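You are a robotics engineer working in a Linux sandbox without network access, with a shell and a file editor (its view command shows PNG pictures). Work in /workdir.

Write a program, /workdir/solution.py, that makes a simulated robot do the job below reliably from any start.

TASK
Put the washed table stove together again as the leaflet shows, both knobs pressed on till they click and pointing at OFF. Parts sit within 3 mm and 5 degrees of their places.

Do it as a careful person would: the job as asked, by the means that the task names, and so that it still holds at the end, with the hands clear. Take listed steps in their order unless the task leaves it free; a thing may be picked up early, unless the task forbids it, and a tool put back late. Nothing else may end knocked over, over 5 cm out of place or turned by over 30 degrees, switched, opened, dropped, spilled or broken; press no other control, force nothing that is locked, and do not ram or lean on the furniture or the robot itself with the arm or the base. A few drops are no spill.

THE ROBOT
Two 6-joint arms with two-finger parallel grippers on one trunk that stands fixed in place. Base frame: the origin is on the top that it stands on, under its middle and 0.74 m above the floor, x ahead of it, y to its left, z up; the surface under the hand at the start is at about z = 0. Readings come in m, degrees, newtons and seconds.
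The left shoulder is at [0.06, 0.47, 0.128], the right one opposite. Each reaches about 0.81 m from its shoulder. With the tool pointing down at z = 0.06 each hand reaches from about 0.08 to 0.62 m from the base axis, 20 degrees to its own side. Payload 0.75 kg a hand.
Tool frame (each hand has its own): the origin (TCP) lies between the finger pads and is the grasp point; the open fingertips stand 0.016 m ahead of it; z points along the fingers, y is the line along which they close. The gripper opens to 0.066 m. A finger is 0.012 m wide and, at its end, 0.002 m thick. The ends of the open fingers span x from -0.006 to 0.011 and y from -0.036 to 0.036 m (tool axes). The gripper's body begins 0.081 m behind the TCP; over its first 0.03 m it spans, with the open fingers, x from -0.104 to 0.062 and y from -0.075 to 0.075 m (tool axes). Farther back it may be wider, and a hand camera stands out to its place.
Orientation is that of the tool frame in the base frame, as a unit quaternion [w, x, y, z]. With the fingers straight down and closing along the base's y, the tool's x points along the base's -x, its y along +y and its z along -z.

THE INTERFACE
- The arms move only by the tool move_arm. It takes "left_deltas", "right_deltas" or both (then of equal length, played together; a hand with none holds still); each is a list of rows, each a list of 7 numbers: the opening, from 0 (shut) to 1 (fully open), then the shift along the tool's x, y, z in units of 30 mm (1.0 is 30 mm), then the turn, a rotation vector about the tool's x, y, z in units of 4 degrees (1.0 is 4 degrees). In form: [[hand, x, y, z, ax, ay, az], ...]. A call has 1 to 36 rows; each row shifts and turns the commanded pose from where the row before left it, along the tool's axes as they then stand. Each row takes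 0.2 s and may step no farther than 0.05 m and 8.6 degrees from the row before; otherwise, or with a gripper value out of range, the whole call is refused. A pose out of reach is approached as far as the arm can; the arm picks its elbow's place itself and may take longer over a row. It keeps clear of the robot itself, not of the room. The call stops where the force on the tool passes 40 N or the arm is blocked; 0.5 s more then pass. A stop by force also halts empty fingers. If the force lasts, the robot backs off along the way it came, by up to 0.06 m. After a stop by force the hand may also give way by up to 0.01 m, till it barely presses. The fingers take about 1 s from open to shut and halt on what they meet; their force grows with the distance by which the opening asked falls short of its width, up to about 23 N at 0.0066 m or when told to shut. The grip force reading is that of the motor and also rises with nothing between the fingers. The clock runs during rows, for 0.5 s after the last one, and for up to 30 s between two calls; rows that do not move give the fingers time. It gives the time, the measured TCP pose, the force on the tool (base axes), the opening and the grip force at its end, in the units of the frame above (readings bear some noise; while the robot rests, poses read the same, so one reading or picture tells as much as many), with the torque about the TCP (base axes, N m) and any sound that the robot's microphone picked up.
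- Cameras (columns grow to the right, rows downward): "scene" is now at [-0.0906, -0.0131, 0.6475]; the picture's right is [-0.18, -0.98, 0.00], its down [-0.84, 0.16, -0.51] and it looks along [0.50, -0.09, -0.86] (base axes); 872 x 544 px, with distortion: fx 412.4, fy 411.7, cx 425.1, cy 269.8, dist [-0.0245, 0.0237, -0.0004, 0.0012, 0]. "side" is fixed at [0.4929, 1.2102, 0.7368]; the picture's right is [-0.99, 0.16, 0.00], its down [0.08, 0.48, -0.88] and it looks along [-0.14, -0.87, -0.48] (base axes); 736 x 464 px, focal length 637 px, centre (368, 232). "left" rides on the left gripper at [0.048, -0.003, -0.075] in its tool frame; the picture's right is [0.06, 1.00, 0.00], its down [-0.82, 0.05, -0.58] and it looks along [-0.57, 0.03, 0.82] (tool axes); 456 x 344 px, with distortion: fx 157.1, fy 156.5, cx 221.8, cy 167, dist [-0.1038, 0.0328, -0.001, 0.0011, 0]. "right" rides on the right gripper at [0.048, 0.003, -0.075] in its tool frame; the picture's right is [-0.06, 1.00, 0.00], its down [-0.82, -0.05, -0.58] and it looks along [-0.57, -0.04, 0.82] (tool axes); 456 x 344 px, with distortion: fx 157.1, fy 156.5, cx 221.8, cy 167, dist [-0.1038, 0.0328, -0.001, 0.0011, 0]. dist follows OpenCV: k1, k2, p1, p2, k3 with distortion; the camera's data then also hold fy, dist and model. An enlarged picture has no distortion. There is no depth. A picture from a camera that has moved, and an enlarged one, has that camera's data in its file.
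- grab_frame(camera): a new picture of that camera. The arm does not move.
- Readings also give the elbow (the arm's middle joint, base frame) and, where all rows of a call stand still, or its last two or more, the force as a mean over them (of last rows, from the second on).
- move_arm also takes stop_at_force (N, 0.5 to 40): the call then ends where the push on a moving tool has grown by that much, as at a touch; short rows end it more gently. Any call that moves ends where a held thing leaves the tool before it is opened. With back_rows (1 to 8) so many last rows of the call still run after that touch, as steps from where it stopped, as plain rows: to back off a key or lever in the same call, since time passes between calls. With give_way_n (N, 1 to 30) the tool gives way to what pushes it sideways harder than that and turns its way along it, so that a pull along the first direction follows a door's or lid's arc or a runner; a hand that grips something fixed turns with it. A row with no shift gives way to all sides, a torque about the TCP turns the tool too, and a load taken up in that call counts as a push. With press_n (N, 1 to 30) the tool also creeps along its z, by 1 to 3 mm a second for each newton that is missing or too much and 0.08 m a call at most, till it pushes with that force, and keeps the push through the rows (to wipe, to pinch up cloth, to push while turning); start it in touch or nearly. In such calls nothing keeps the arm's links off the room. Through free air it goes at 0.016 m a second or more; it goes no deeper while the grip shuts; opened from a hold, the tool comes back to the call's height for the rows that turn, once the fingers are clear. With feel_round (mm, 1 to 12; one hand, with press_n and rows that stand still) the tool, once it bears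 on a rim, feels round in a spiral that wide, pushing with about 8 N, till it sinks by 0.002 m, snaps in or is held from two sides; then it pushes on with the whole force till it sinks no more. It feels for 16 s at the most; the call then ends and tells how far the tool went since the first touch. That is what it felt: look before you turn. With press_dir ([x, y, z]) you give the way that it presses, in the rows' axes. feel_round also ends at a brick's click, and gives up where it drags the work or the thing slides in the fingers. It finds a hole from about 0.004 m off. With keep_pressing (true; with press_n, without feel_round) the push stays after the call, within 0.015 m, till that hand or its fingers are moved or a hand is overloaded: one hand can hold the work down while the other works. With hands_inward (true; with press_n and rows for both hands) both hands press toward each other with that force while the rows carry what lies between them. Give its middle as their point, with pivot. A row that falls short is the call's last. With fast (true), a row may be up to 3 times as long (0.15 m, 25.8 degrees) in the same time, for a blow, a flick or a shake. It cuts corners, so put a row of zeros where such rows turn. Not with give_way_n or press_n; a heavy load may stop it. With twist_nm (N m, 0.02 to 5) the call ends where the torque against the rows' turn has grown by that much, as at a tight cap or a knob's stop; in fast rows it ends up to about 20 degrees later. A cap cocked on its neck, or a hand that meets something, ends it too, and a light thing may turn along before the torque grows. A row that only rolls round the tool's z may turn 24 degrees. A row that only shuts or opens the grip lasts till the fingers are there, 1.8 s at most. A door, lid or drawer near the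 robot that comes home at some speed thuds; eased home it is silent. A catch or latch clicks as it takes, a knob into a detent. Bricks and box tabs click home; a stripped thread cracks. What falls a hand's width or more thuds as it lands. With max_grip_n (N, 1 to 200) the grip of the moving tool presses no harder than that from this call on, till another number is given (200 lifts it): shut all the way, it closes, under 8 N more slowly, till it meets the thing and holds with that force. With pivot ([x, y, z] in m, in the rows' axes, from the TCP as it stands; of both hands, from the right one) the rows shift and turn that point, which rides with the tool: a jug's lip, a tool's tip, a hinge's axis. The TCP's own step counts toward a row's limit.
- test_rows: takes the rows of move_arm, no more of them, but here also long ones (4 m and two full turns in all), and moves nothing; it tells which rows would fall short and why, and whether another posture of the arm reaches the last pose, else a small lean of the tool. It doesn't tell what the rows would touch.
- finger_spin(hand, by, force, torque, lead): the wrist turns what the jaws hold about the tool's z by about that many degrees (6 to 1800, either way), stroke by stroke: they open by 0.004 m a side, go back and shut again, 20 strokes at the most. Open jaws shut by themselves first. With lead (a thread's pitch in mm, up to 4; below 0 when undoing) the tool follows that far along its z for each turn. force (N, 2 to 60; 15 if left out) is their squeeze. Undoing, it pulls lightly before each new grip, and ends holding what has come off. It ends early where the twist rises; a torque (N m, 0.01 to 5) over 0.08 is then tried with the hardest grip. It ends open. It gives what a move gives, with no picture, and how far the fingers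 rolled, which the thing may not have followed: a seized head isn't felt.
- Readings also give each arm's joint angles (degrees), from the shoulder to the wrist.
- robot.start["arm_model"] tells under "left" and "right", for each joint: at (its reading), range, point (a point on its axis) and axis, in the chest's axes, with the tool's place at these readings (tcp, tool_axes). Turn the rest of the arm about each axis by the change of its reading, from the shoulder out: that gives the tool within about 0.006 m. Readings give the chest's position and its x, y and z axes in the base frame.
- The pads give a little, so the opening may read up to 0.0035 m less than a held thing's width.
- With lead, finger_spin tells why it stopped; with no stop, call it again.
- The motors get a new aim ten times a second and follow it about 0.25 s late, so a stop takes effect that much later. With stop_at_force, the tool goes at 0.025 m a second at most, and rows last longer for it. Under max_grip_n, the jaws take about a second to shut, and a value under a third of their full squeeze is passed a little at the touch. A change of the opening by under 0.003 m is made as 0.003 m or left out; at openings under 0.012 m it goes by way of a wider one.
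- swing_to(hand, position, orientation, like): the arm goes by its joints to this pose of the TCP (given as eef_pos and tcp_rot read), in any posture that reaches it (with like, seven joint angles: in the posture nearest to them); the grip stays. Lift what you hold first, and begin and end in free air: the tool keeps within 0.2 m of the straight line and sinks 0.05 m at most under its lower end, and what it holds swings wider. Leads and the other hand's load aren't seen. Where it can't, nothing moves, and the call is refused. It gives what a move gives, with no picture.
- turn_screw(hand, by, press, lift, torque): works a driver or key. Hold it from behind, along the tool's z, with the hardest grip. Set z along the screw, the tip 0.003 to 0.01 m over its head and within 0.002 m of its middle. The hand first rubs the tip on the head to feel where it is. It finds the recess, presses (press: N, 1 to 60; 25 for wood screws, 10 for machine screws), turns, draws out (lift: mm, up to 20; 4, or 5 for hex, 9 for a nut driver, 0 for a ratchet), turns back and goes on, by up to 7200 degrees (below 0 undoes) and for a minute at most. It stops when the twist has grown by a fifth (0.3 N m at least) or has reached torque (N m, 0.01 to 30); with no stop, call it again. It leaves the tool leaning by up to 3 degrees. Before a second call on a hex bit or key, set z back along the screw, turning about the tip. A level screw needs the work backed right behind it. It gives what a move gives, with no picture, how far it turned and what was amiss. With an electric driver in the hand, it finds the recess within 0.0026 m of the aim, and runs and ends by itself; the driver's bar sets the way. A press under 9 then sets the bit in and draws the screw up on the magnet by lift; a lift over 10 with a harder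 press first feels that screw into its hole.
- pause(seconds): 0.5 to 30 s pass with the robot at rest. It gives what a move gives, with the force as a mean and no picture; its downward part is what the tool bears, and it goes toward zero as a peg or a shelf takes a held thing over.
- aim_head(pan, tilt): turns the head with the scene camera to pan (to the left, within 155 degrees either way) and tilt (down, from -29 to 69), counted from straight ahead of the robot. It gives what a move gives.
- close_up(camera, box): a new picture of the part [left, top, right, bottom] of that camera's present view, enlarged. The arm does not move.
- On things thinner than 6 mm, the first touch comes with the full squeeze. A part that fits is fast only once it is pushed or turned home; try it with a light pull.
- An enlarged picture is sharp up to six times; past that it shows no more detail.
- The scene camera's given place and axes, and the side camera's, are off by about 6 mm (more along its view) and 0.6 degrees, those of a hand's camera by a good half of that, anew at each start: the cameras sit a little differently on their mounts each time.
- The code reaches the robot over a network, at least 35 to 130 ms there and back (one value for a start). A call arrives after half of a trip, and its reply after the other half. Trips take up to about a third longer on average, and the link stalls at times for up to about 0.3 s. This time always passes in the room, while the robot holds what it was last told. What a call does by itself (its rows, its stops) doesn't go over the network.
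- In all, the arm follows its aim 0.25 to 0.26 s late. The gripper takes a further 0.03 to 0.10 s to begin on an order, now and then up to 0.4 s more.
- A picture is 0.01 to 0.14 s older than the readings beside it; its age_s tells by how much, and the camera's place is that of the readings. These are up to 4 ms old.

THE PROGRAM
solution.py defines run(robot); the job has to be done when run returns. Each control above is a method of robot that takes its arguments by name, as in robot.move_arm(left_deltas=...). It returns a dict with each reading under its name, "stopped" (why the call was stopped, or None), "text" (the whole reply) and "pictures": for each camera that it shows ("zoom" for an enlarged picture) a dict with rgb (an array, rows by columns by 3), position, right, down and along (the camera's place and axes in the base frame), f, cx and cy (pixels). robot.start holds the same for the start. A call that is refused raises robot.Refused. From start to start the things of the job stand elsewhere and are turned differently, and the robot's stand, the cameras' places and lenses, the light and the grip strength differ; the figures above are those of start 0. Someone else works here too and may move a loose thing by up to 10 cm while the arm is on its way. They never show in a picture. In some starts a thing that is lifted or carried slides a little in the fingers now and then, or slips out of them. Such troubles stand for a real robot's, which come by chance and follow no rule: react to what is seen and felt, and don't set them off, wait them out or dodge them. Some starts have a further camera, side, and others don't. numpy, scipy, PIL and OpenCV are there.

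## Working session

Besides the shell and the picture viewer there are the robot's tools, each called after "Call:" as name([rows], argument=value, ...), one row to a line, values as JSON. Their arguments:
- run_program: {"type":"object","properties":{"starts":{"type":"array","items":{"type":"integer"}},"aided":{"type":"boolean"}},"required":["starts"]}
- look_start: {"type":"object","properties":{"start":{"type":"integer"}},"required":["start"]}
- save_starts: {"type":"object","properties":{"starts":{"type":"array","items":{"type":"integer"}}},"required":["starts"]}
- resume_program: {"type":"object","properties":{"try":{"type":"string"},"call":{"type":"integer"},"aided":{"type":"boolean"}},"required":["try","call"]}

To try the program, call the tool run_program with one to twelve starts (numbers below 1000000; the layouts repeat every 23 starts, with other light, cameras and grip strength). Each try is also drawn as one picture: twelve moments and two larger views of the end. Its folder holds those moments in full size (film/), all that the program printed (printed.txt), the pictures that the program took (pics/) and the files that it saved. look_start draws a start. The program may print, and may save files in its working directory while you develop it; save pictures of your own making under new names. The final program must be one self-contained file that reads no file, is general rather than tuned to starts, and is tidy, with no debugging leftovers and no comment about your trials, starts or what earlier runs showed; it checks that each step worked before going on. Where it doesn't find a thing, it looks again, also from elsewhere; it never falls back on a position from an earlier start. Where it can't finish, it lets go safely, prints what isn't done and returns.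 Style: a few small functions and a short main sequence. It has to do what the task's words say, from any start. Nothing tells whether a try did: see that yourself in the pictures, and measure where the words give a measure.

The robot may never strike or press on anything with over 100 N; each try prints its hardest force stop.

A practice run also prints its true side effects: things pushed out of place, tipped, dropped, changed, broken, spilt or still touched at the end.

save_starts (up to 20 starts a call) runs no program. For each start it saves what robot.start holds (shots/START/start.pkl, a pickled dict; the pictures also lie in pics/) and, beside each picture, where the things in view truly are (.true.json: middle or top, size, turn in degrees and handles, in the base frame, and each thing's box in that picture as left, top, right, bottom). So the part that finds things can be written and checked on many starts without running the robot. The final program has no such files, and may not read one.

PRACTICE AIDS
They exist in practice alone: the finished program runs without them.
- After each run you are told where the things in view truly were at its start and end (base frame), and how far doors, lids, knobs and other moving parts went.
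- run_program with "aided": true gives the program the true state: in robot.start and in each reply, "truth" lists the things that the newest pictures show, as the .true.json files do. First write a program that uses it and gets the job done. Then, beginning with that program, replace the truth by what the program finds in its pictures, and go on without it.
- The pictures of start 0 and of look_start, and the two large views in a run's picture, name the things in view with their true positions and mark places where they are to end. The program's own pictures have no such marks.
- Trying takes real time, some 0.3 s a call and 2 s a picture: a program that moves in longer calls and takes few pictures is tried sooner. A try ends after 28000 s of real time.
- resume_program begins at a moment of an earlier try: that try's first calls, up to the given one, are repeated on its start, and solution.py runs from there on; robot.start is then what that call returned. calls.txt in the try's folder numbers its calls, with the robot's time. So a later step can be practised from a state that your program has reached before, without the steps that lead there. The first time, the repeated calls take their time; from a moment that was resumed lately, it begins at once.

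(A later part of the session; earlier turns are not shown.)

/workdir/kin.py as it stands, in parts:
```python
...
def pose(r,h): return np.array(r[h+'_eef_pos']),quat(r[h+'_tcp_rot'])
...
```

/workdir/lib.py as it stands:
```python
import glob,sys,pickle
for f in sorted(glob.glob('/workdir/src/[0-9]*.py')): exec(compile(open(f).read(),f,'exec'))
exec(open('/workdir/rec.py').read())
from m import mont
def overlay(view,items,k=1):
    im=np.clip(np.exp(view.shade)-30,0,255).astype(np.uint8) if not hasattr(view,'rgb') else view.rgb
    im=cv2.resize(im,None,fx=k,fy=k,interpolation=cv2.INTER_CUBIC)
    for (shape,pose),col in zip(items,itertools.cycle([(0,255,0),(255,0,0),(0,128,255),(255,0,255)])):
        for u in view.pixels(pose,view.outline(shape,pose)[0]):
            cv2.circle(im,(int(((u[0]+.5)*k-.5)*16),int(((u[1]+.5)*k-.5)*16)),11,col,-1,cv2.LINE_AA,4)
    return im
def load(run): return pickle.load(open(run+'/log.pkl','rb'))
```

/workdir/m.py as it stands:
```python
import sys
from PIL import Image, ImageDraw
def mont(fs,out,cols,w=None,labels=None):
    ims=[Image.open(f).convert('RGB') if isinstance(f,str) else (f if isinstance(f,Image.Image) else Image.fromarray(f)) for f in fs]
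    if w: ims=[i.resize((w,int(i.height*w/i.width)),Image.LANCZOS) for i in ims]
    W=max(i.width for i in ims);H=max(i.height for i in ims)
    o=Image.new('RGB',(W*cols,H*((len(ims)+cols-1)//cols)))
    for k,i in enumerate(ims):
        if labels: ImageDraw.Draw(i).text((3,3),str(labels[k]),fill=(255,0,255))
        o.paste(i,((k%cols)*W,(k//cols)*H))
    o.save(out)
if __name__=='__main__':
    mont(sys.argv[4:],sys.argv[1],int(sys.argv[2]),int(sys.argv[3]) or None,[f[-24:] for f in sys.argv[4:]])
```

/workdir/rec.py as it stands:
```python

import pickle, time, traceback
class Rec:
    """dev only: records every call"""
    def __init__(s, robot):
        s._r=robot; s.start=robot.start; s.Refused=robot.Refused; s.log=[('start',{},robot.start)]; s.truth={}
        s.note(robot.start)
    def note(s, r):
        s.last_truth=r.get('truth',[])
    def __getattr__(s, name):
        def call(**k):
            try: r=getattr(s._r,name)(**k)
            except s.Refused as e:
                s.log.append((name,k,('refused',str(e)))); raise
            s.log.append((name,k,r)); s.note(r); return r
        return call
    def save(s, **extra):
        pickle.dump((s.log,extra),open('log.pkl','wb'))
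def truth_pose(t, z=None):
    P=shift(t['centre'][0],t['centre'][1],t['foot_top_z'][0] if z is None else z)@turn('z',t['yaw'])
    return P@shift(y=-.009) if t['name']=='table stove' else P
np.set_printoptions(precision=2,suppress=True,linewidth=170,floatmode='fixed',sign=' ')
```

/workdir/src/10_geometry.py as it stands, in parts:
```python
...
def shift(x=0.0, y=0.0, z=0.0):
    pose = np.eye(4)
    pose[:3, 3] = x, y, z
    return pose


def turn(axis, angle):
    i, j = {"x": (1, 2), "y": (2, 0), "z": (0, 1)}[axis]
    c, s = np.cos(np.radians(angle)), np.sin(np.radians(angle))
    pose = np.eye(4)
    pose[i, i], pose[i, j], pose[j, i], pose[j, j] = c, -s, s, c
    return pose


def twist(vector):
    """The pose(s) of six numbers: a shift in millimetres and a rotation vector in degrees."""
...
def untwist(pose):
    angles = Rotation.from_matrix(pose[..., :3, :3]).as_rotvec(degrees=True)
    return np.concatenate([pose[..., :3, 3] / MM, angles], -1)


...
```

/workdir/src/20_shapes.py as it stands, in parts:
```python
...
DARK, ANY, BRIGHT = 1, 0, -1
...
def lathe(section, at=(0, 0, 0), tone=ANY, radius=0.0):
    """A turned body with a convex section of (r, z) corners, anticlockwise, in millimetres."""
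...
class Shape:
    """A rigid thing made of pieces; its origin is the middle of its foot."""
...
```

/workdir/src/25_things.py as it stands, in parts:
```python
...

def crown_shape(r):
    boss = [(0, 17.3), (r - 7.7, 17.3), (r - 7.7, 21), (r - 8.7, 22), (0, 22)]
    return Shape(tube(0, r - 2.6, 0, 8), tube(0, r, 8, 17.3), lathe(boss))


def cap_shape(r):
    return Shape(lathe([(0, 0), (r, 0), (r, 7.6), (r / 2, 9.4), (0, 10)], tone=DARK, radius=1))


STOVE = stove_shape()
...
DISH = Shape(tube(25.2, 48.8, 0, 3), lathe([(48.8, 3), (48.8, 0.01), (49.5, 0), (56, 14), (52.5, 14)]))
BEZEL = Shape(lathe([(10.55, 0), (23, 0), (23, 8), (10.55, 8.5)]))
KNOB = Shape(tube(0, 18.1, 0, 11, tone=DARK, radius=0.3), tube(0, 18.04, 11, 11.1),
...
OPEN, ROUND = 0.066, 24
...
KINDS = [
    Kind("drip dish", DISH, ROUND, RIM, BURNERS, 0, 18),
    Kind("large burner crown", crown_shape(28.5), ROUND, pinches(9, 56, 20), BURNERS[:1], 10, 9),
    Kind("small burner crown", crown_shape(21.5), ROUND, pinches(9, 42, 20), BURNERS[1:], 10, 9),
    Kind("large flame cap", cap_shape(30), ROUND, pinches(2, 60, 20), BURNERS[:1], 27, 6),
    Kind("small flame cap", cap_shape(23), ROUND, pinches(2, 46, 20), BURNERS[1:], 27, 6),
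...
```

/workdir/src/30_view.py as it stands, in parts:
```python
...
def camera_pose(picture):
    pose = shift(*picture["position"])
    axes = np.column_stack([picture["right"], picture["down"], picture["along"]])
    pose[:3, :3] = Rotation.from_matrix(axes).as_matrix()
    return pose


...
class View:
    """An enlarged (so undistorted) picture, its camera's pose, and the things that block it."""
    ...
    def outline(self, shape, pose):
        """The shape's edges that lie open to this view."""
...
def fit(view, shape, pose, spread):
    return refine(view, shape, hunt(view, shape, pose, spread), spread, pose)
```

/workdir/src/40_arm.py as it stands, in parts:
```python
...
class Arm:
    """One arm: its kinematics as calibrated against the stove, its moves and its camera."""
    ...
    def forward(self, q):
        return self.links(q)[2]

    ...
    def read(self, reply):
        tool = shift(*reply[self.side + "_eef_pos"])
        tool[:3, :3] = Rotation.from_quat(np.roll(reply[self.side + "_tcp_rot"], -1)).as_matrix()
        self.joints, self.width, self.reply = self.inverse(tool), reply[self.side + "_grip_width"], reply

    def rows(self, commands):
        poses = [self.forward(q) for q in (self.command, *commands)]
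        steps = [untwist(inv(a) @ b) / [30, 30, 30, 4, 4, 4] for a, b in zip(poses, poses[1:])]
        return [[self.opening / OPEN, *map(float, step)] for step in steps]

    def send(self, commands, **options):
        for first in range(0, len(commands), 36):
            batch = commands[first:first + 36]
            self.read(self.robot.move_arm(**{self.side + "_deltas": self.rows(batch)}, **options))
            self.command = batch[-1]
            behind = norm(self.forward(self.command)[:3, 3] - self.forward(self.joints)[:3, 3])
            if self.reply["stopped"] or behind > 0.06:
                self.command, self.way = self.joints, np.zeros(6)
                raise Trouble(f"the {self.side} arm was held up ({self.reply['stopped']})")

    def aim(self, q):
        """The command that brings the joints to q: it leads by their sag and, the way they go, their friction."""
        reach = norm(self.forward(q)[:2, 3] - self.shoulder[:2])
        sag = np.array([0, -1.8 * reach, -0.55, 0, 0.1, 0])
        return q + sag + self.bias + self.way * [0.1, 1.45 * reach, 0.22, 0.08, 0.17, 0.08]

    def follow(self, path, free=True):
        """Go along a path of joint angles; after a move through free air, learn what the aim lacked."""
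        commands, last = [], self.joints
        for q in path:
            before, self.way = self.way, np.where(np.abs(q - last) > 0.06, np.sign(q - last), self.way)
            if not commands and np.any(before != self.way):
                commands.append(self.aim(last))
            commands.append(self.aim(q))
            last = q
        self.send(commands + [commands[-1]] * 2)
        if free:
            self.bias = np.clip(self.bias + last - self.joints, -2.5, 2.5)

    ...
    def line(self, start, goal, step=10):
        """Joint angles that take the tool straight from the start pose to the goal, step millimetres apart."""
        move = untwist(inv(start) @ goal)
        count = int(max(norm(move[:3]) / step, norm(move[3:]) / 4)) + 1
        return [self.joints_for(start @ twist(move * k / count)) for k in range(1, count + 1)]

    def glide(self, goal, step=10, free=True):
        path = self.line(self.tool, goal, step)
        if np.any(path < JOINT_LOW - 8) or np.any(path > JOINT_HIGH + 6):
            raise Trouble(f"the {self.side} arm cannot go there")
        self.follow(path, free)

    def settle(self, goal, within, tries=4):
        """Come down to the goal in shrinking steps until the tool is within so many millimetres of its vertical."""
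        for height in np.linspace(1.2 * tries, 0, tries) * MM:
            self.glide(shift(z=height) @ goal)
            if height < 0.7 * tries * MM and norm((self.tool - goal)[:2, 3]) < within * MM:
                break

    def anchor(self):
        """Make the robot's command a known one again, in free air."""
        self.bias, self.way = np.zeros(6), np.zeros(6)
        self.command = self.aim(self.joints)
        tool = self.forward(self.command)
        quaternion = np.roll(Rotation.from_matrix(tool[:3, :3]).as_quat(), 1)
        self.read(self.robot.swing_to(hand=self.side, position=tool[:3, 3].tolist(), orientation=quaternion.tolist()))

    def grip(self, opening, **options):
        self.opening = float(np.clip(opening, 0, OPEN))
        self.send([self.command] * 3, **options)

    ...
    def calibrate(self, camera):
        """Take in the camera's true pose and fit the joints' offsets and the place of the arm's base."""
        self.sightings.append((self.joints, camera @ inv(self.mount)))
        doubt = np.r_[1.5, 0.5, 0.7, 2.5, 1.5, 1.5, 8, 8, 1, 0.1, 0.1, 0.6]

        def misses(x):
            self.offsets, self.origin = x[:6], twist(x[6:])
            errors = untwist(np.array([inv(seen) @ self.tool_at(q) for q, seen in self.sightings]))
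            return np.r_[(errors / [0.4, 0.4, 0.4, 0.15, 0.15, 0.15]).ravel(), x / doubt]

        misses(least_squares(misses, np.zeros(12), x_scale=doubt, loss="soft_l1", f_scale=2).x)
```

View /workdir/v/a.png

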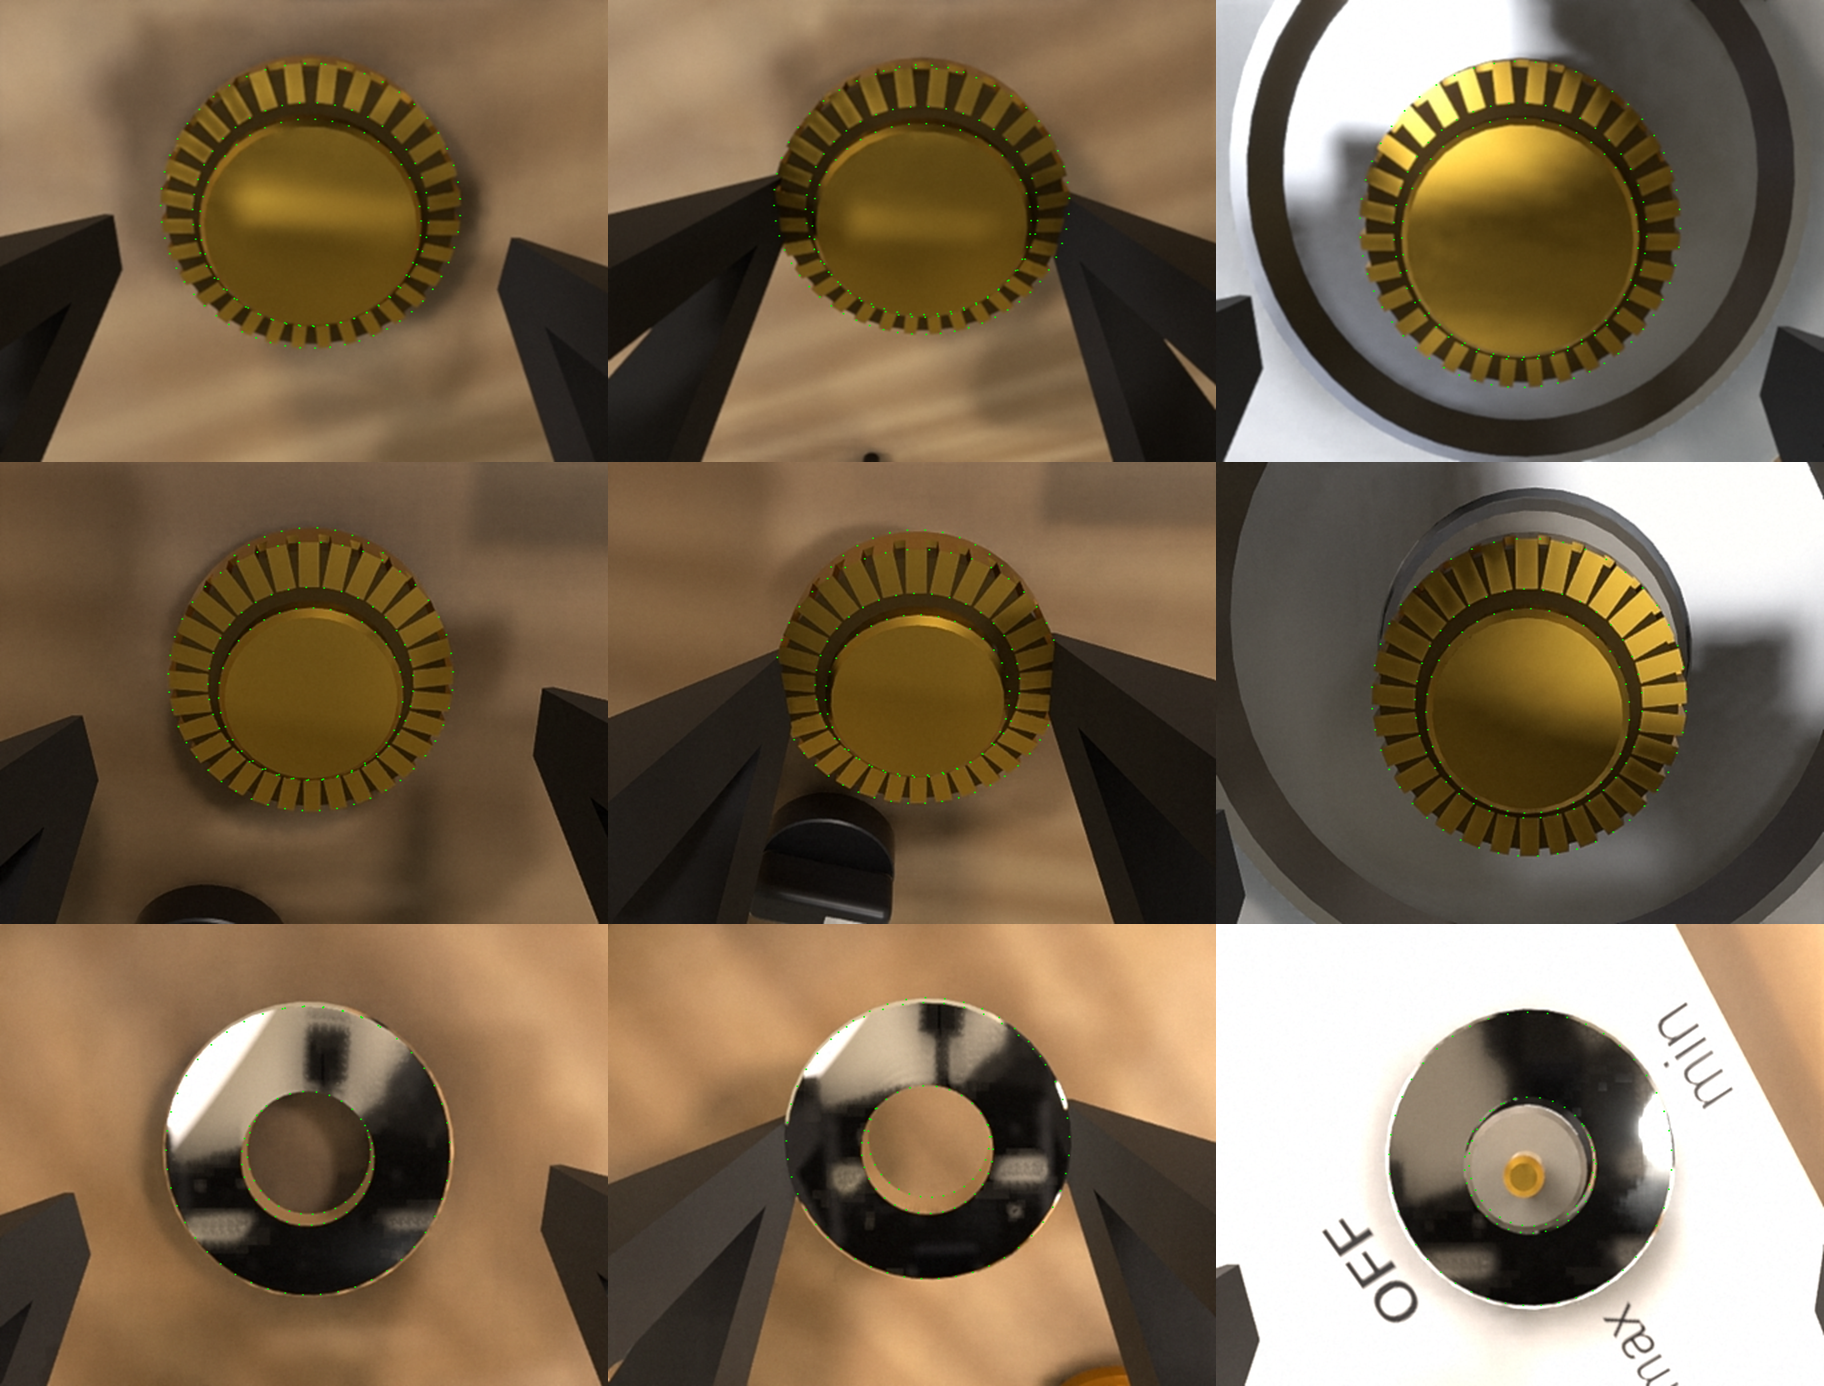

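```bash
cd /workdir; python3 - <<'E'
s=open('src/25_things.py').read()
a=s.index('def crown_shape'); b=s.index('def cap_shape')
s=s[:a]+'''def crown_shape(r):
    return Shape(lathe([(0, 0), (r - 2.3, 0), (r, 17.6), (0, 17.6)]),
                 lathe([(0, 17.4), (r - 6.1, 17.7), (0, 17.8)], tone=DARK),
                 lathe([(0, 15), (r - 8, 21), (0, 22)], tone=BRIGHT))


'''+s[b:]
s=s.replace('crown_shape(28.5)','crown_shape(29)').replace('crown_shape(21.5)','crown_shape(22)')
s=s.replace('[(10.55, 0), (23, 0), (23, 8), (10.55, 8.5)]','[(10.5, 0), (23, 0), (22.5, 8.5), (10.5, 8.3)]')
open('src/25_things.py','w').write(s)
E
cat t6.py; cat > a26.py <<'E'
exec(open("lib.py").read())
import time
class R: pass
for s in map(int,sys.argv[1:]):
    d=pickle.load(open(f'runs/012_start{s}/heads.pkl','rb')); r=R(); r.start=pickle.load(open(f'shots/{s%23}/start.pkl','rb'))
    T={t['name']:t for t in d['things']}; true=truth_pose(T['table stove'],0)@shift(y=-.0045)
    if s==0: print([(np.round(k[0],2),k[1],round(p['f'])) for k,p,P in d['views']])
    V=[View(p,P) for k,p,P in d['views']]; seen=[]
    for v in V:
        if len(v.outline(STOVE,true)[0])>350:
            m=fit(v,STOVE,true,(10,10,8,1,1,1))
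            if m.share>.5: seen.append((v,m.pose)); print('   ',f'{v.focal:.0f} {m.share:.2f}',untwist(inv(true)@m.pose))
    for use in (seen[:1],seen):
        doubt=np.array([4,4,7,.4,.4,.4])
        def misses(x):
            stove=true@twist([x[6],x[7],0,0,0,x[8]])
            e=untwist(np.array([inv(stove)@v.pose@twist(x[:6])@inv(v.pose)@p for v,p in use]))
            return np.r_[(e/[.6,.6,1,.15,.15,.08]).ravel(),x[:6]/doubt]
        x=least_squares(misses,np.zeros(9),loss='soft_l1').x
        errs=[]
        for t in d['things']:
            if t['name'] in('drip dish','large flame cap','small flame cap','knob bezel'):
                k=[k for k in KINDS if k.name==t['name']][0]; P=truth_pose(t,0)
                j=min(range(len(V)),key=lambda j:norm(d['views'][j][0][0]-P[:2,3])+(d['views'][j][0][1]!=.36)); v=V[j]; old=v.pose
                v.pose=old@twist(x[:6]); m=fit(v,k.shape,P,(10,10,0,0,0,0)); v.pose=old
                errs.append(np.round((m.pose-P)[:2,3]*1000).astype(int).tolist())
        print(s,len(use),x,errs)
E
python3 a26.py 0 5 6 7 9 11 14 18
```

```text
exec(open('/workdir/dev.py').read())
def run(robot):
    robot=ROB[0]=Rec(robot); V=[]
    try:
        b=Bench(robot)
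        for arm in b.arms: arm.anchor(); b.park(arm)
        for c,r in [((.3,-.07),.45),((.7,-.07),.7)]+[(c,.36) for c in CELLS]:
            v=head_view(robot,c,r); V.append(((tuple(c),r),dict(rgb=v.rgb,f=v.focal,cx=v.centre[0],cy=v.centre[1]),v.pose))
    except Exception: traceback.print_exc(file=sys.stdout)
    finally:
        T={}
        for n,k,r in robot.log:
            for t in (r.get('truth') or []): T[t['name'],tuple(t['centre'])]=t
        pickle.dump(dict(views=V,things=list(T.values())),open('heads.pkl','wb'))
[(array([ 0.30, -0.07]), 0.45, 535), (array([ 0.70, -0.07]), 0.7, 624), (array([ 0.08, -0.63]), 0.36, 980), (array([ 0.08, -0.35]), 0.36, 660), (array([ 0.08, -0.07]), 0.36, 524), (array([ 0.08,  0.21]), 0.36, 570), (array([ 0.08,  0.49]), 0.36, 796), (array([ 0.34, -0.63]), 0.36, 1167), (array([ 0.34, -0.35]), 0.36, 841), (array([ 0.34, -0.07]), 0.36, 702), (array([ 0.34,  0.21]), 0.36, 750), (array([ 0.34,  0.49]), 0.36, 980), (array([ 0.60, -0.63]), 0.36, 1501), (array([ 0.60, -0.35]), 0.36, 1182), (array([ 0.60, -0.07]), 0.36, 1044), (array([ 0.60,  0.21]), 0.36, 1089), (array([ 0.60,  0.49]), 0.36, 1323)]
    535 0.90 [-1.40  2.65  8.26  0.39  0.01 -0.25]
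    624 0.88 [ 1.01  1.80  7.65  0.27  0.15 -0.29]
    524 0.89 [-2.49  3.59  7.40  0.45 -0.03 -0.20]
    570 0.90 [-2.07 -0.20 10.10  0.28  0.31 -0.22]
    841 0.86 [-0.42  2.62  6.74  0.31 -0.03 -0.29]
    702 0.90 [-1.17  2.56  8.30  0.40  0.10 -0.25]
    750 0.89 [-0.44  1.94  9.43  0.34  0.21 -0.27]
0 1 [ 0.00  1.13  8.41 -0.09 -0.30  0.16 -4.58 -0.61 -0.23] [[0, 3], [1, 3], [5, 3], [4, -5], [5, -1], [5, -5]]
0 7 [ 3.49  4.23  6.26 -0.12 -0.41 -0.01  0.01  0.57 -0.02] [[0, -1], [0, -1], [0, -1], [0, -1], [0, 0], [-1, -1]]
    534 0.85 [-5.23  3.05  7.10  0.59  0.25 -0.39]
    624 0.82 [-3.85  3.08  7.40  0.47  0.33 -0.45]
    525 0.81 [-5.50  4.02  5.85  0.70  0.23 -0.32]
    569 0.84 [-5.57 -4.53  7.72  0.10  0.54 -0.34]
    842 0.82 [-2.57  5.49  4.96  0.60  0.14 -0.42]
    704 0.85 [-5.02  3.29  6.92  0.66  0.35 -0.39]
    752 0.80 [-5.64 -0.37  8.25  0.32  0.57 -0.40]
    1046 0.85 [-4.48  3.48  6.55  0.50  0.57 -0.36]
5 1 [-0.00  0.87  5.24 -0.37 -0.41  0.20 -4.61 -2.74 -0.34] [[-1, 5], [1, 6], [3, 5], [7, -2], [7, 0], [8, -2]]
5 8 [ 3.13  3.30  2.90 -0.45 -0.35  0.23  0.43  0.04 -0.37] [[0, -1], [0, 0], [1, -1], [0, 0], [0, -1], [0, -1]]
    533 0.86 [ 2.72  1.99 -1.82  0.19 -0.23  0.18]
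    624 0.79 [ 2.46  2.75 -1.47  0.29 -0.22  0.11]
    661 0.85 [ 4.06  0.15 -3.83  0.15 -0.22  0.16]
    525 0.82 [ 3.29  1.21 -2.28  0.15 -0.29  0.21]
    840 0.83 [ 3.84  1.66 -2.85  0.21 -0.19  0.13]
    702 0.85 [ 2.65  2.38 -1.76  0.32 -0.16  0.16]
6 1 [ 0.00 -0.26 -1.32  0.17 -0.17  0.10  0.87  0.02  0.18] [[-1, 0], [0, -1], [0, 0], [-2, -1], [-1, -1], [-1, -1]]
6 6 [ 0.65 -0.56 -1.81  0.11 -0.21  0.18  1.70  0.10  0.13] [[-1, 0], [-1, -1], [-1, -1], [-2, 0], [-2, 0], [-1, 0]]
    533 0.84 [-4.53  0.50  0.39  0.45  0.27 -0.11]
    625 0.82 [-5.83  0.97 -1.21  0.43  0.35  0.01]
    658 0.84 [-1.04  4.87  1.92  0.56 -0.10 -0.12]
    524 0.84 [-3.48  1.66  1.58  0.52  0.13 -0.17]
    569 0.85 [-1.28 -5.35 -2.39  0.18  0.47 -0.15]
    841 0.85 [-3.54  3.81  0.66  0.59  0.03 -0.07]
    704 0.82 [-4.54  0.55  0.13  0.53  0.25 -0.11]
    752 0.84 [-4.17 -3.61 -1.73  0.25  0.49 -0.09]
    1041 0.83 [-5.38  0.71 -1.07  0.61  0.32 -0.03]
7 1 [ 0.00 -0.39 -1.99 -0.35  0.27 -0.15 -1.86 -4.69 -0.13] [[-4, -3], [-6, -4], [-6, -4], [0, 4], [-2, 4], [-4, 4]]
7 9 [ 2.30 -5.06  0.72 -0.40  0.21 -0.30  0.58 -0.37  0.03] [[0, 0], [-1, -1], [0, -1], [0, -1], [-1, -1], [-1, -1]]
    533 0.90 [  7.36  -8.08 -11.73  -0.59  -0.59   0.65]
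    626 0.85 [12.28 -5.76 -9.97 -0.57 -0.77  0.38]
    524 0.89 [  2.82 -10.93 -12.32  -0.66  -0.37   0.72]
    569 0.88 [ 6.86  5.06 -5.12  0.29 -0.88  0.68]
    842 0.90 [  4.60 -13.30 -13.23  -0.76  -0.24   0.49]
    705 0.86 [  8.16  -7.96 -11.13  -0.53  -0.65   0.57]
    749 0.85 [10.36  1.10 -6.86 -0.03 -0.83  0.56]
    1043 0.88 [ 11.67  -6.14 -10.34  -0.35  -0.76   0.42]
9 1 [-0.00 -1.15 -8.91  0.45 -0.59  0.24 -0.23 -5.25  0.76] [[-5, -3], [-4, -4], [-3, -2], [-5, 3], [-5, 2], [-7, 7]]
9 8 [-4.80 -4.02 -6.45  0.47 -0.29  0.86 -0.33 -1.10  0.04] [[-1, 0], [-1, -1], [-1, 1], [-1, 0], [-1, 0], [-1, 1]]
    534 0.87 [-3.39  4.00  3.01  0.19  0.52 -0.32]
    624 0.84 [-4.11  3.94  2.37  0.17  0.53 -0.37]
    660 0.86 [ 1.94  6.28  0.26  0.75  0.19 -0.34]
    524 0.84 [-2.36  4.78  3.08  0.34  0.51 -0.31]
    568 0.91 [-4.90 -1.60  1.88 -0.12  0.45 -0.34]
    840 0.85 [-1.05  6.32  1.46  0.52  0.49 -0.36]
    702 0.86 [-3.54  4.27  2.86  0.27  0.59 -0.33]
    750 0.82 [-4.91  0.99  2.61 -0.06  0.58 -0.35]
    1044 0.86 [-4.15  4.31  2.06  0.22  0.62 -0.36]
11 1 [ 0.00 -0.09 -0.44 -0.49 -0.11  0.07  2.11  2.03 -0.31] [[1, -3], [0, -3], [-1, -3], [-3, -1], [-3, -2], [-4, -1]]
11 9 [-1.69 -1.96  0.00 -0.57 -0.18  0.07  0.99 -0.14 -0.29] [[0, 0], [0, 0], [-1, 0], [-1, 0], [-1, 0], [-1, 0]]
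    534 0.87 [ 3.85  1.65  1.18 -0.30 -0.09 -0.54]
    624 0.85 [ 4.83  0.35 -0.42 -0.35 -0.16 -0.41]
    660 0.85 [ 1.56 -1.07  3.76 -0.16  0.21 -0.56]
    524 0.86 [ 2.93  2.21  2.00 -0.21 -0.04 -0.60]
    843 0.85 [ 3.07 -1.08  2.29 -0.26  0.16 -0.49]
    704 0.85 [ 4.26  1.68  1.32 -0.24 -0.12 -0.54]
    1044 0.85 [ 4.53  1.03 -0.25 -0.24 -0.01 -0.45]
14 1 [-0.00  0.41  2.12  0.08  0.23 -0.13  2.32  4.78 -0.55] [[-1, -6], [0, -6], [1, -5], [-5, 1], [-6, -4], [-5, -1]]
14 7 [-2.34 -1.58  3.63  0.08  0.10 -0.35 -0.47  0.88 -0.29] [[0, -2], [1, -2], [1, -1], [0, 0], [-1, -1], [0, -1]]
    533 0.88 [ 0.65 -6.91  6.63  0.21 -0.07 -0.69]
    625 0.86 [-1.04 -9.15  3.72  0.25  0.11 -0.68]
    524 0.85 [ 0.82 -5.28  7.84  0.18 -0.15 -0.64]
    570 0.80 [ 7.93 -6.23  8.74  0.35  0.04 -0.67]
    840 0.89 [-2.94 -4.61  5.57  0.30 -0.08 -0.69]
    702 0.85 [ 0.51 -7.70  6.62  0.25 -0.06 -0.68]
    750 0.86 [ 4.95 -9.51  6.52  0.27  0.07 -0.68]
    1044 0.86 [-0.54 -9.14  4.72  0.17  0.06 -0.69]
18 1 [-0.00  0.86  5.20 -0.21 -0.02  0.01  0.36 -7.18 -0.69] [[-4, -7], [-6, -5], [-9, -8], [-3, 4], [-10, 3], [-8, 3]]
18 8 [ 2.62 -4.59  9.61 -0.18 -0.28 -0.37  0.57 -0.36 -0.22] [[-1, -1], [0, -1], [-1, -1], [-1, -1], [-2, -1], [0, -1]]
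```

```bash
cd /workdir; cat > a27.py <<'E'
exec(open('lib.py').read())
class R: pass
r=R(); r.start=pickle.load(open('shots/3/start.pkl','rb')); A={s:Arm(r,s) for s in('left','right')}
def jac(arm,q):
    P=arm.forward(q); J=[]
    for k in range(6):
        Q=arm.forward(q+np.eye(6)[k]*.01); J.append(np.r_[(Q-P)[:3,3],Rotation.from_matrix(Q[:3,:3]@P[:3,:3].T).as_rotvec()]/np.radians(.01))
    return np.array(J)
for run in ['runs/013_start3','runs/013_start17']:
  log,e=load(run)
  for side in A:
    T=[t for t in e['track'] if t['side']==side and np.abs(t['cmd']-t['q']).max()<2.5]
    tau=[];d=[];reach=[]
    for t in T:
        rep=log[t['n']][2]; F=rep.get(side+'_mean force',rep[side+'_ft_force'])
        tau.append(jac(A[side],t['q'])@np.r_[F,rep[side+'_torque']]); d.append(t['cmd']-t['q']); reach.append(norm(A[side].forward(t['q'])[:2,3]-A[side].shoulder[:2]))
    tau=np.array(tau); d=np.array(d); reach=np.array(reach)
    print(run,side)
    for j in range(6):
        X=np.c_[np.ones(len(T)),tau[:,j],reach-.4]; c=np.linalg.lstsq(X,d[:,j],rcond=None)[0]
        print('  ',j,c,'sd tau %.2f res %.2f'%(tau[:,j].std(),(d[:,j]-X@c).std()))
  for n,(nm,k,rep) in enumerate(log):
    if 'press_n' in k:
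        side=[s for s in A if s+'_deltas' in k][0]; A[side].read(rep); q=A[side].joints; t=[t for t in e['track'] if t['n']<n][-1]
        print(n,side,[l for l in rep['text'].split('\n') if not l.startswith(('left_','right_','chest','head'))],rep[side+'_ft_force'],rep[side+'_torque'],'tau',jac(A[side],q)@np.r_[rep[side+'_ft_force'],rep[side+'_torque']],'moved',(A[side].forward(q)-A[side].forward(t['q']))[:3,3]*1000,q-t['q'])
E
python3 a27.py
```

```text
runs/013_start3 left
   0 [ 0.05 -0.61 -0.35] sd tau 0.17 res 0.15
   1 [-0.77 -0.21 -1.22] sd tau 1.77 res 0.55
   2 [-0.49 -0.17 -0.91] sd tau 2.22 res 0.34
   3 [-0.01 -1.02 -0.22] sd tau 0.09 res 0.14
   4 [-0.05  0.01 -0.11] sd tau 1.44 res 0.37
   5 [ 0.17  2.08 -0.49] sd tau 0.03 res 0.22
runs/013_start3 right
   0 [-0.03 -0.80 -0.03] sd tau 0.13 res 0.14
   1 [-0.43 -0.22 -0.12] sd tau 1.22 res 0.47
   2 [-0.39 -0.16 -0.70] sd tau 2.24 res 0.26
   3 [ 0.01 -1.10  0.15] sd tau 0.08 res 0.18
   4 [-0.14  0.01 -0.20] sd tau 1.34 res 0.27
   5 [ 0.10 -0.86 -1.07] sd tau 0.04 res 0.19
102 right ['time: 181.1', "right joints allow a turn about the tool's z of: [200.0, -140.0]", 'heard: snap'] [-2.6, -4.2, 23.4] [-0.63, -0.04, 0.02] tau [ 0.35 -9.09 -4.57 -0.07  1.50 -0.01] moved [ 0.10 -0.20 -3.90] [-0.00 -0.29  1.22 -0.04 -1.77  0.06]
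130 left ['time: 232.9', "left joints allow a turn about the tool's z of: [150.0, -190.0]"] [-3.2, 4.1, 21.9] [0.52, 0.15, -0.08] tau [-0.64 -8.15 -3.76 -0.18  2.06  0.07] moved [ 0.10 -0.40 -0.10] [ 0.02 -0.02  0.04 -0.05 -0.17  0.03]
runs/013_start17 left
   0 [ 0.04 -0.31 -0.08] sd tau 0.25 res 0.25
   1 [-0.74 -0.27 -1.65] sd tau 1.93 res 0.55
   2 [-0.45 -0.14  0.55] sd tau 2.07 res 0.33
   3 [ 0.02 -0.23  0.65] sd tau 0.09 res 0.16
   4 [-0.03  0.00 -1.87] sd tau 1.34 res 0.32
   5 [ 0.05 -1.93  0.39] sd tau 0.03 res 0.27
runs/013_start17 right
   0 [-0.03 -0.21  0.24] sd tau 0.12 res 0.20
   1 [-0.59 -0.36 -0.73] sd tau 1.29 res 0.46
   2 [-0.58 -0.27 -1.46] sd tau 1.53 res 0.44
   3 [-0.05 -0.94 -0.42] sd tau 0.09 res 0.13
   4 [-0.00 -0.07  0.53] sd tau 0.99 res 0.56
   5 [-0.12 -0.69 -1.03] sd tau 0.03 res 0.23
103 right ['time: 177.1', "right joints allow a turn about the tool's z of: [190.0, -150.0]", 'heard: snap'] [-3.6, -6.4, 22.7] [-0.47, 0.03, -0.12] tau [ 0.19 -7.75 -3.53 -0.01  1.85  0.11] moved [-0.30 -0.20 -3.50] [ 0.03 -0.16  0.95 -0.02 -1.40  0.07]
131 left ['time: 224.2', "left joints allow a turn about the tool's z of: [240.0, -100.0]"] [-2.7, 4.9, 21.8] [0.59, 0.14, 0.09] tau [-0.37 -9.17 -4.42  0.30  1.46 -0.00] moved [ 0.10 -0.60  0.20] [ 0.02 -0.04  0.02 -0.06 -0.21  0.03]
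```

```bash
cd /workdir; python3 - <<'E'
exec(open('lib.py').read())
log,e=load('runs/013_start3')
for n in (1,3,5,6,10,11):
    nm,k,r=log[n]; print(n,nm,{a:b for a,b in k.items() if 'deltas' not in a},list(r['pictures']),[k for k in r if not k.startswith(('left','right'))])
print(log[5][2]['text'][-500:])
print(log[6][2]['pictures']['scene'].keys(), log[10][2]['pictures']['zoom'].keys())
E
head -20 runs/013_start3/calls.txt | cut -c1-200; ls runs/013_start3
```

```text
1 swing_to {'hand': 'left', 'position': [0.2871180169306189, 0.019555803220993956, 0.2479023392175777], 'orientation': [0.0023575075189822526, 0.001987273373340205, 0.9999918820674848, -0.002593974164679211]} [] ['stopped', 'text', 'time', 'chest position', 'chest axes', 'head pan, tilt', 'truth', 'pictures']
3 move_arm {} [] ['stopped', 'text', 'time', 'chest position', 'chest axes', 'head pan, tilt', 'truth', 'pictures']
5 aim_head {'pan': 22, 'tilt': 58} [] ['stopped', 'text', 'time', 'chest position', 'chest axes', 'head pan, tilt', 'truth', 'pictures']
6 grab_frame {'camera': 'scene'} ['scene'] ['stopped', 'text', 'taken', 'truth', 'pictures']
10 close_up {'camera': 'left', 'box': [115, 78, 335, 244]} ['zoom'] ['stopped', 'text', '1.93 times; it has an f, cx and cy of its own', 'truth', 'pictures']
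11 move_arm {} [] ['stopped', 'text', 'time', 'chest position', 'chest axes', 'head pan, tilt', 'truth', 'pictures']
0.0, 80.8, 0.0, 115.2, 13.5]
left_elbow: [0.035, 0.476, 0.4331]
right_eef_pos: [0.3003, -0.4134, 0.3599]
right_tcp_rot: [-0.003, -0.002, 1.0, -0.002]
right_ft_force: [1.6, 1.0, -3.4]
right_torque: [0.0, -0.18, -0.01]
right_grip_width: 0.066
right_gripper_force: 0.0
right_joint angles: [13.3, -15.7, 0.0, 80.7, -0.1, 115.3, 13.0]
right_elbow: [0.037, -0.476, 0.4332]
chest position: [0.0001, 0.0001, 0.1278]
chest axes: [[1.0, 0.0, 0.0], [0.0, 1.0, 0.0], [0.0, 0.0, 1.0]]
head pan, tilt: [22.0, 58.1]
dict_keys(['position', 'right', 'down', 'along', 'f', 'cx', 'cy', 'fy', 'dist', 'model', 'age_s', 'rgb']) dict_keys(['position', 'right', 'down', 'along', 'f', 'cx', 'cy', 'age_s', 'rgb'])
1 1.3 s swing_to
2 2.1 s swing_to
3 6.5 s move_arm
4 9.0 s move_arm
5 10.4 s aim_head
6 10.4 s grab_frame
7 12.1 s aim_head
8 12.2 s grab_frame
9 13.4 s move_arm
10 13.5 s close_up
11 17.5 s move_arm
12 17.6 s close_up
13 21.6 s move_arm
14 21.7 s close_up
15 27.2 s move_arm
16 27.2 s close_up
17 32.2 s move_arm
18 33.4 s move_arm
19 33.5 s close_up
20 37.7 s move_arm
calls.txt
film
film.png
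log.pkl
o0010.jpg
o0012.jpg
o0014.jpg
o0016.jpg
o0019.jpg
o0021.jpg
o0023.jpg
o0025.jpg
o0029.jpg
o0031.jpg
o0037.jpg
o0041.jpg
o0043.jpg
o0051.jpg
o0056.jpg
o0058.jpg
o0064.jpg
o0068.jpg
o0070.jpg
o0077.jpg
o0082.jpg
o0084.jpg
o0090.jpg
o0094.jpg
o0096.jpg
o0105.jpg
o0110.jpg
o0112.jpg
o0118.jpg
o0122.jpg
o0124.jpg
o0133.jpg
pics
printed.txt
solution.py
```

```bash
cd /workdir; python3 - <<'E'
exec(open('lib.py').read())
for s in (0,5,9,14):
    d=pickle.load(open(f'runs/012_start{s}/heads.pkl','rb'))
    A=np.vstack([np.c_[np.eye(3),P[:3,:3]] for k,p,P in d['views']]); b=np.concatenate([P[:3,3] for k,p,P in d['views']])
    x=np.linalg.lstsq(A,b,rcond=None)[0]; print(s,x*1000,np.abs(A@x-b).max()*1000)
    st=pickle.load(open(f'shots/{s}/start.pkl','rb')); P=camera_pose(st['pictures']['scene']); pan,tl=st['head pan, tilt']
    print(P[:3,3]*1000,untwist(inv(turn('z',pan)@turn('y',90+tl)@turn('z',-90))@P)[3:], st['pictures']['scene']['cx'],st['pictures']['scene']['cy'])
E
```

```text
0 [-160.02   -0.03  717.03    0.01  -25.00   95.84] 0.06262154852788859
[-90.60 -13.10 647.50] [ 0.04  0.00  0.01] 425.1 269.8
5 [-160.02   -0.04  717.07    0.01  -24.98   95.88] 0.046329890885585256
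[-87.40  -2.80 649.70] [-0.02 -0.01 -0.01] 425.1 269.8
9 [-160.02   -0.02  717.08   -0.01  -24.97   95.89] 0.05093312479013956
[-96.80  -4.20 640.90] [-0.04  0.00  0.01] 425.1 269.8
14 [-159.96   -0.01  716.93   -0.00  -25.04   95.83] 0.05173027039123701
[-96.00 -29.70 647.30] [ 0.01 -0.02 -0.03] 425.1 269.8
```

```bash
cd /workdir; cp -r src src_old1; python3 - <<'E'
s=open('src/40_arm.py').read()
s=s.replace('''        sag = np.array([0, -1.8 * reach, -0.55, 0, 0.1, 0])
        return q + sag + self.bias + self.way * [0.1, 1.45 * reach, 0.22, 0.08, 0.17, 0.08]''','''        sag = np.array([0, -2.1 * reach, -0.55, 0, 0.05, 0.05])
        return q + sag + self.bias + self.way * [0.11, 1.6 * reach, 0.38, 0.07, 0.18, 0.05]''')
s=s.replace('self.bias = np.clip(self.bias + last - self.joints, -2.5, 2.5)','self.bias = np.clip(self.bias + 0.5 * (last - self.joints), -2, 2)')
a=s.index('    def settle'); b=s.index('    def grip')
s=s[:a]+'''    def anchor(self):
        """Make the robot's command a known one again, in free air."""
        self.bias, self.way = np.zeros(6), np.zeros(6)
        self.command = self.aim(self.joints)
        tool = self.forward(self.command)
        quaternion = np.roll(Rotation.from_matrix(tool[:3, :3]).as_quat(), 1)
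        self.read(self.robot.swing_to(hand=self.side, position=tool[:3, 3].tolist(), orientation=quaternion.tolist(),
                                      like=list(self.reply[self.side + "_joint angles"])))

'''+s[b:]
s=s.replace('''    def grip(self, opening, **options):
        self.opening = float(np.clip(opening, 0, OPEN))
        self.send([self.command] * 3, **options)''','''    def grip(self, opening):
        self.opening = float(np.clip(opening, 0, OPEN))
        self.send([self.command] * 3)''')
s=s.replace('''    def send(self, commands, **options):''','''    def send(self, commands):''').replace('self.rows(batch)}, **options))','self.rows(batch)}))')
s=s.replace('''    def glide(self, goal, step=10, free=True):
        path = self.line(self.tool, goal, step)''','''    def glide(self, goal, step=10, free=True, start=None):
        path = self.line(self.tool if start is None else start, goal, step)''')
s=s.replace('8, 8, 1, 0.1, 0.1, 0.6]','4, 4, 1, 0.1, 0.1, 0.4]')
open('src/40_arm.py','w').write(s)
E
grep -n "def follow" -A16 src/40_arm.py
```

```text
90:    def follow(self, path, free=True):
91-        """Go along a path of joint angles; after a move through free air, learn what the aim lacked."""
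92-        commands, last = [], self.joints
93-        for q in path:
94-            before, self.way = self.way, np.where(np.abs(q - last) > 0.06, np.sign(q - last), self.way)
95-            if not commands and np.any(before != self.way):
96-                commands.append(self.aim(last))
97-            commands.append(self.aim(q))
98-            last = q
99-        self.send(commands + [commands[-1]] * 2)
100-        if free:
101-            self.bias = np.clip(self.bias + 0.5 * (last - self.joints), -2, 2)
102-
103-    def sweep(self, start, end):
104-        """Joint angles evenly spaced from start to end."""
105-        poses = np.array([self.forward(q) for q in np.linspace(start, end, 5)])
106-        moves = untwist(inv(poses[:-1]) @ poses[1:])
```

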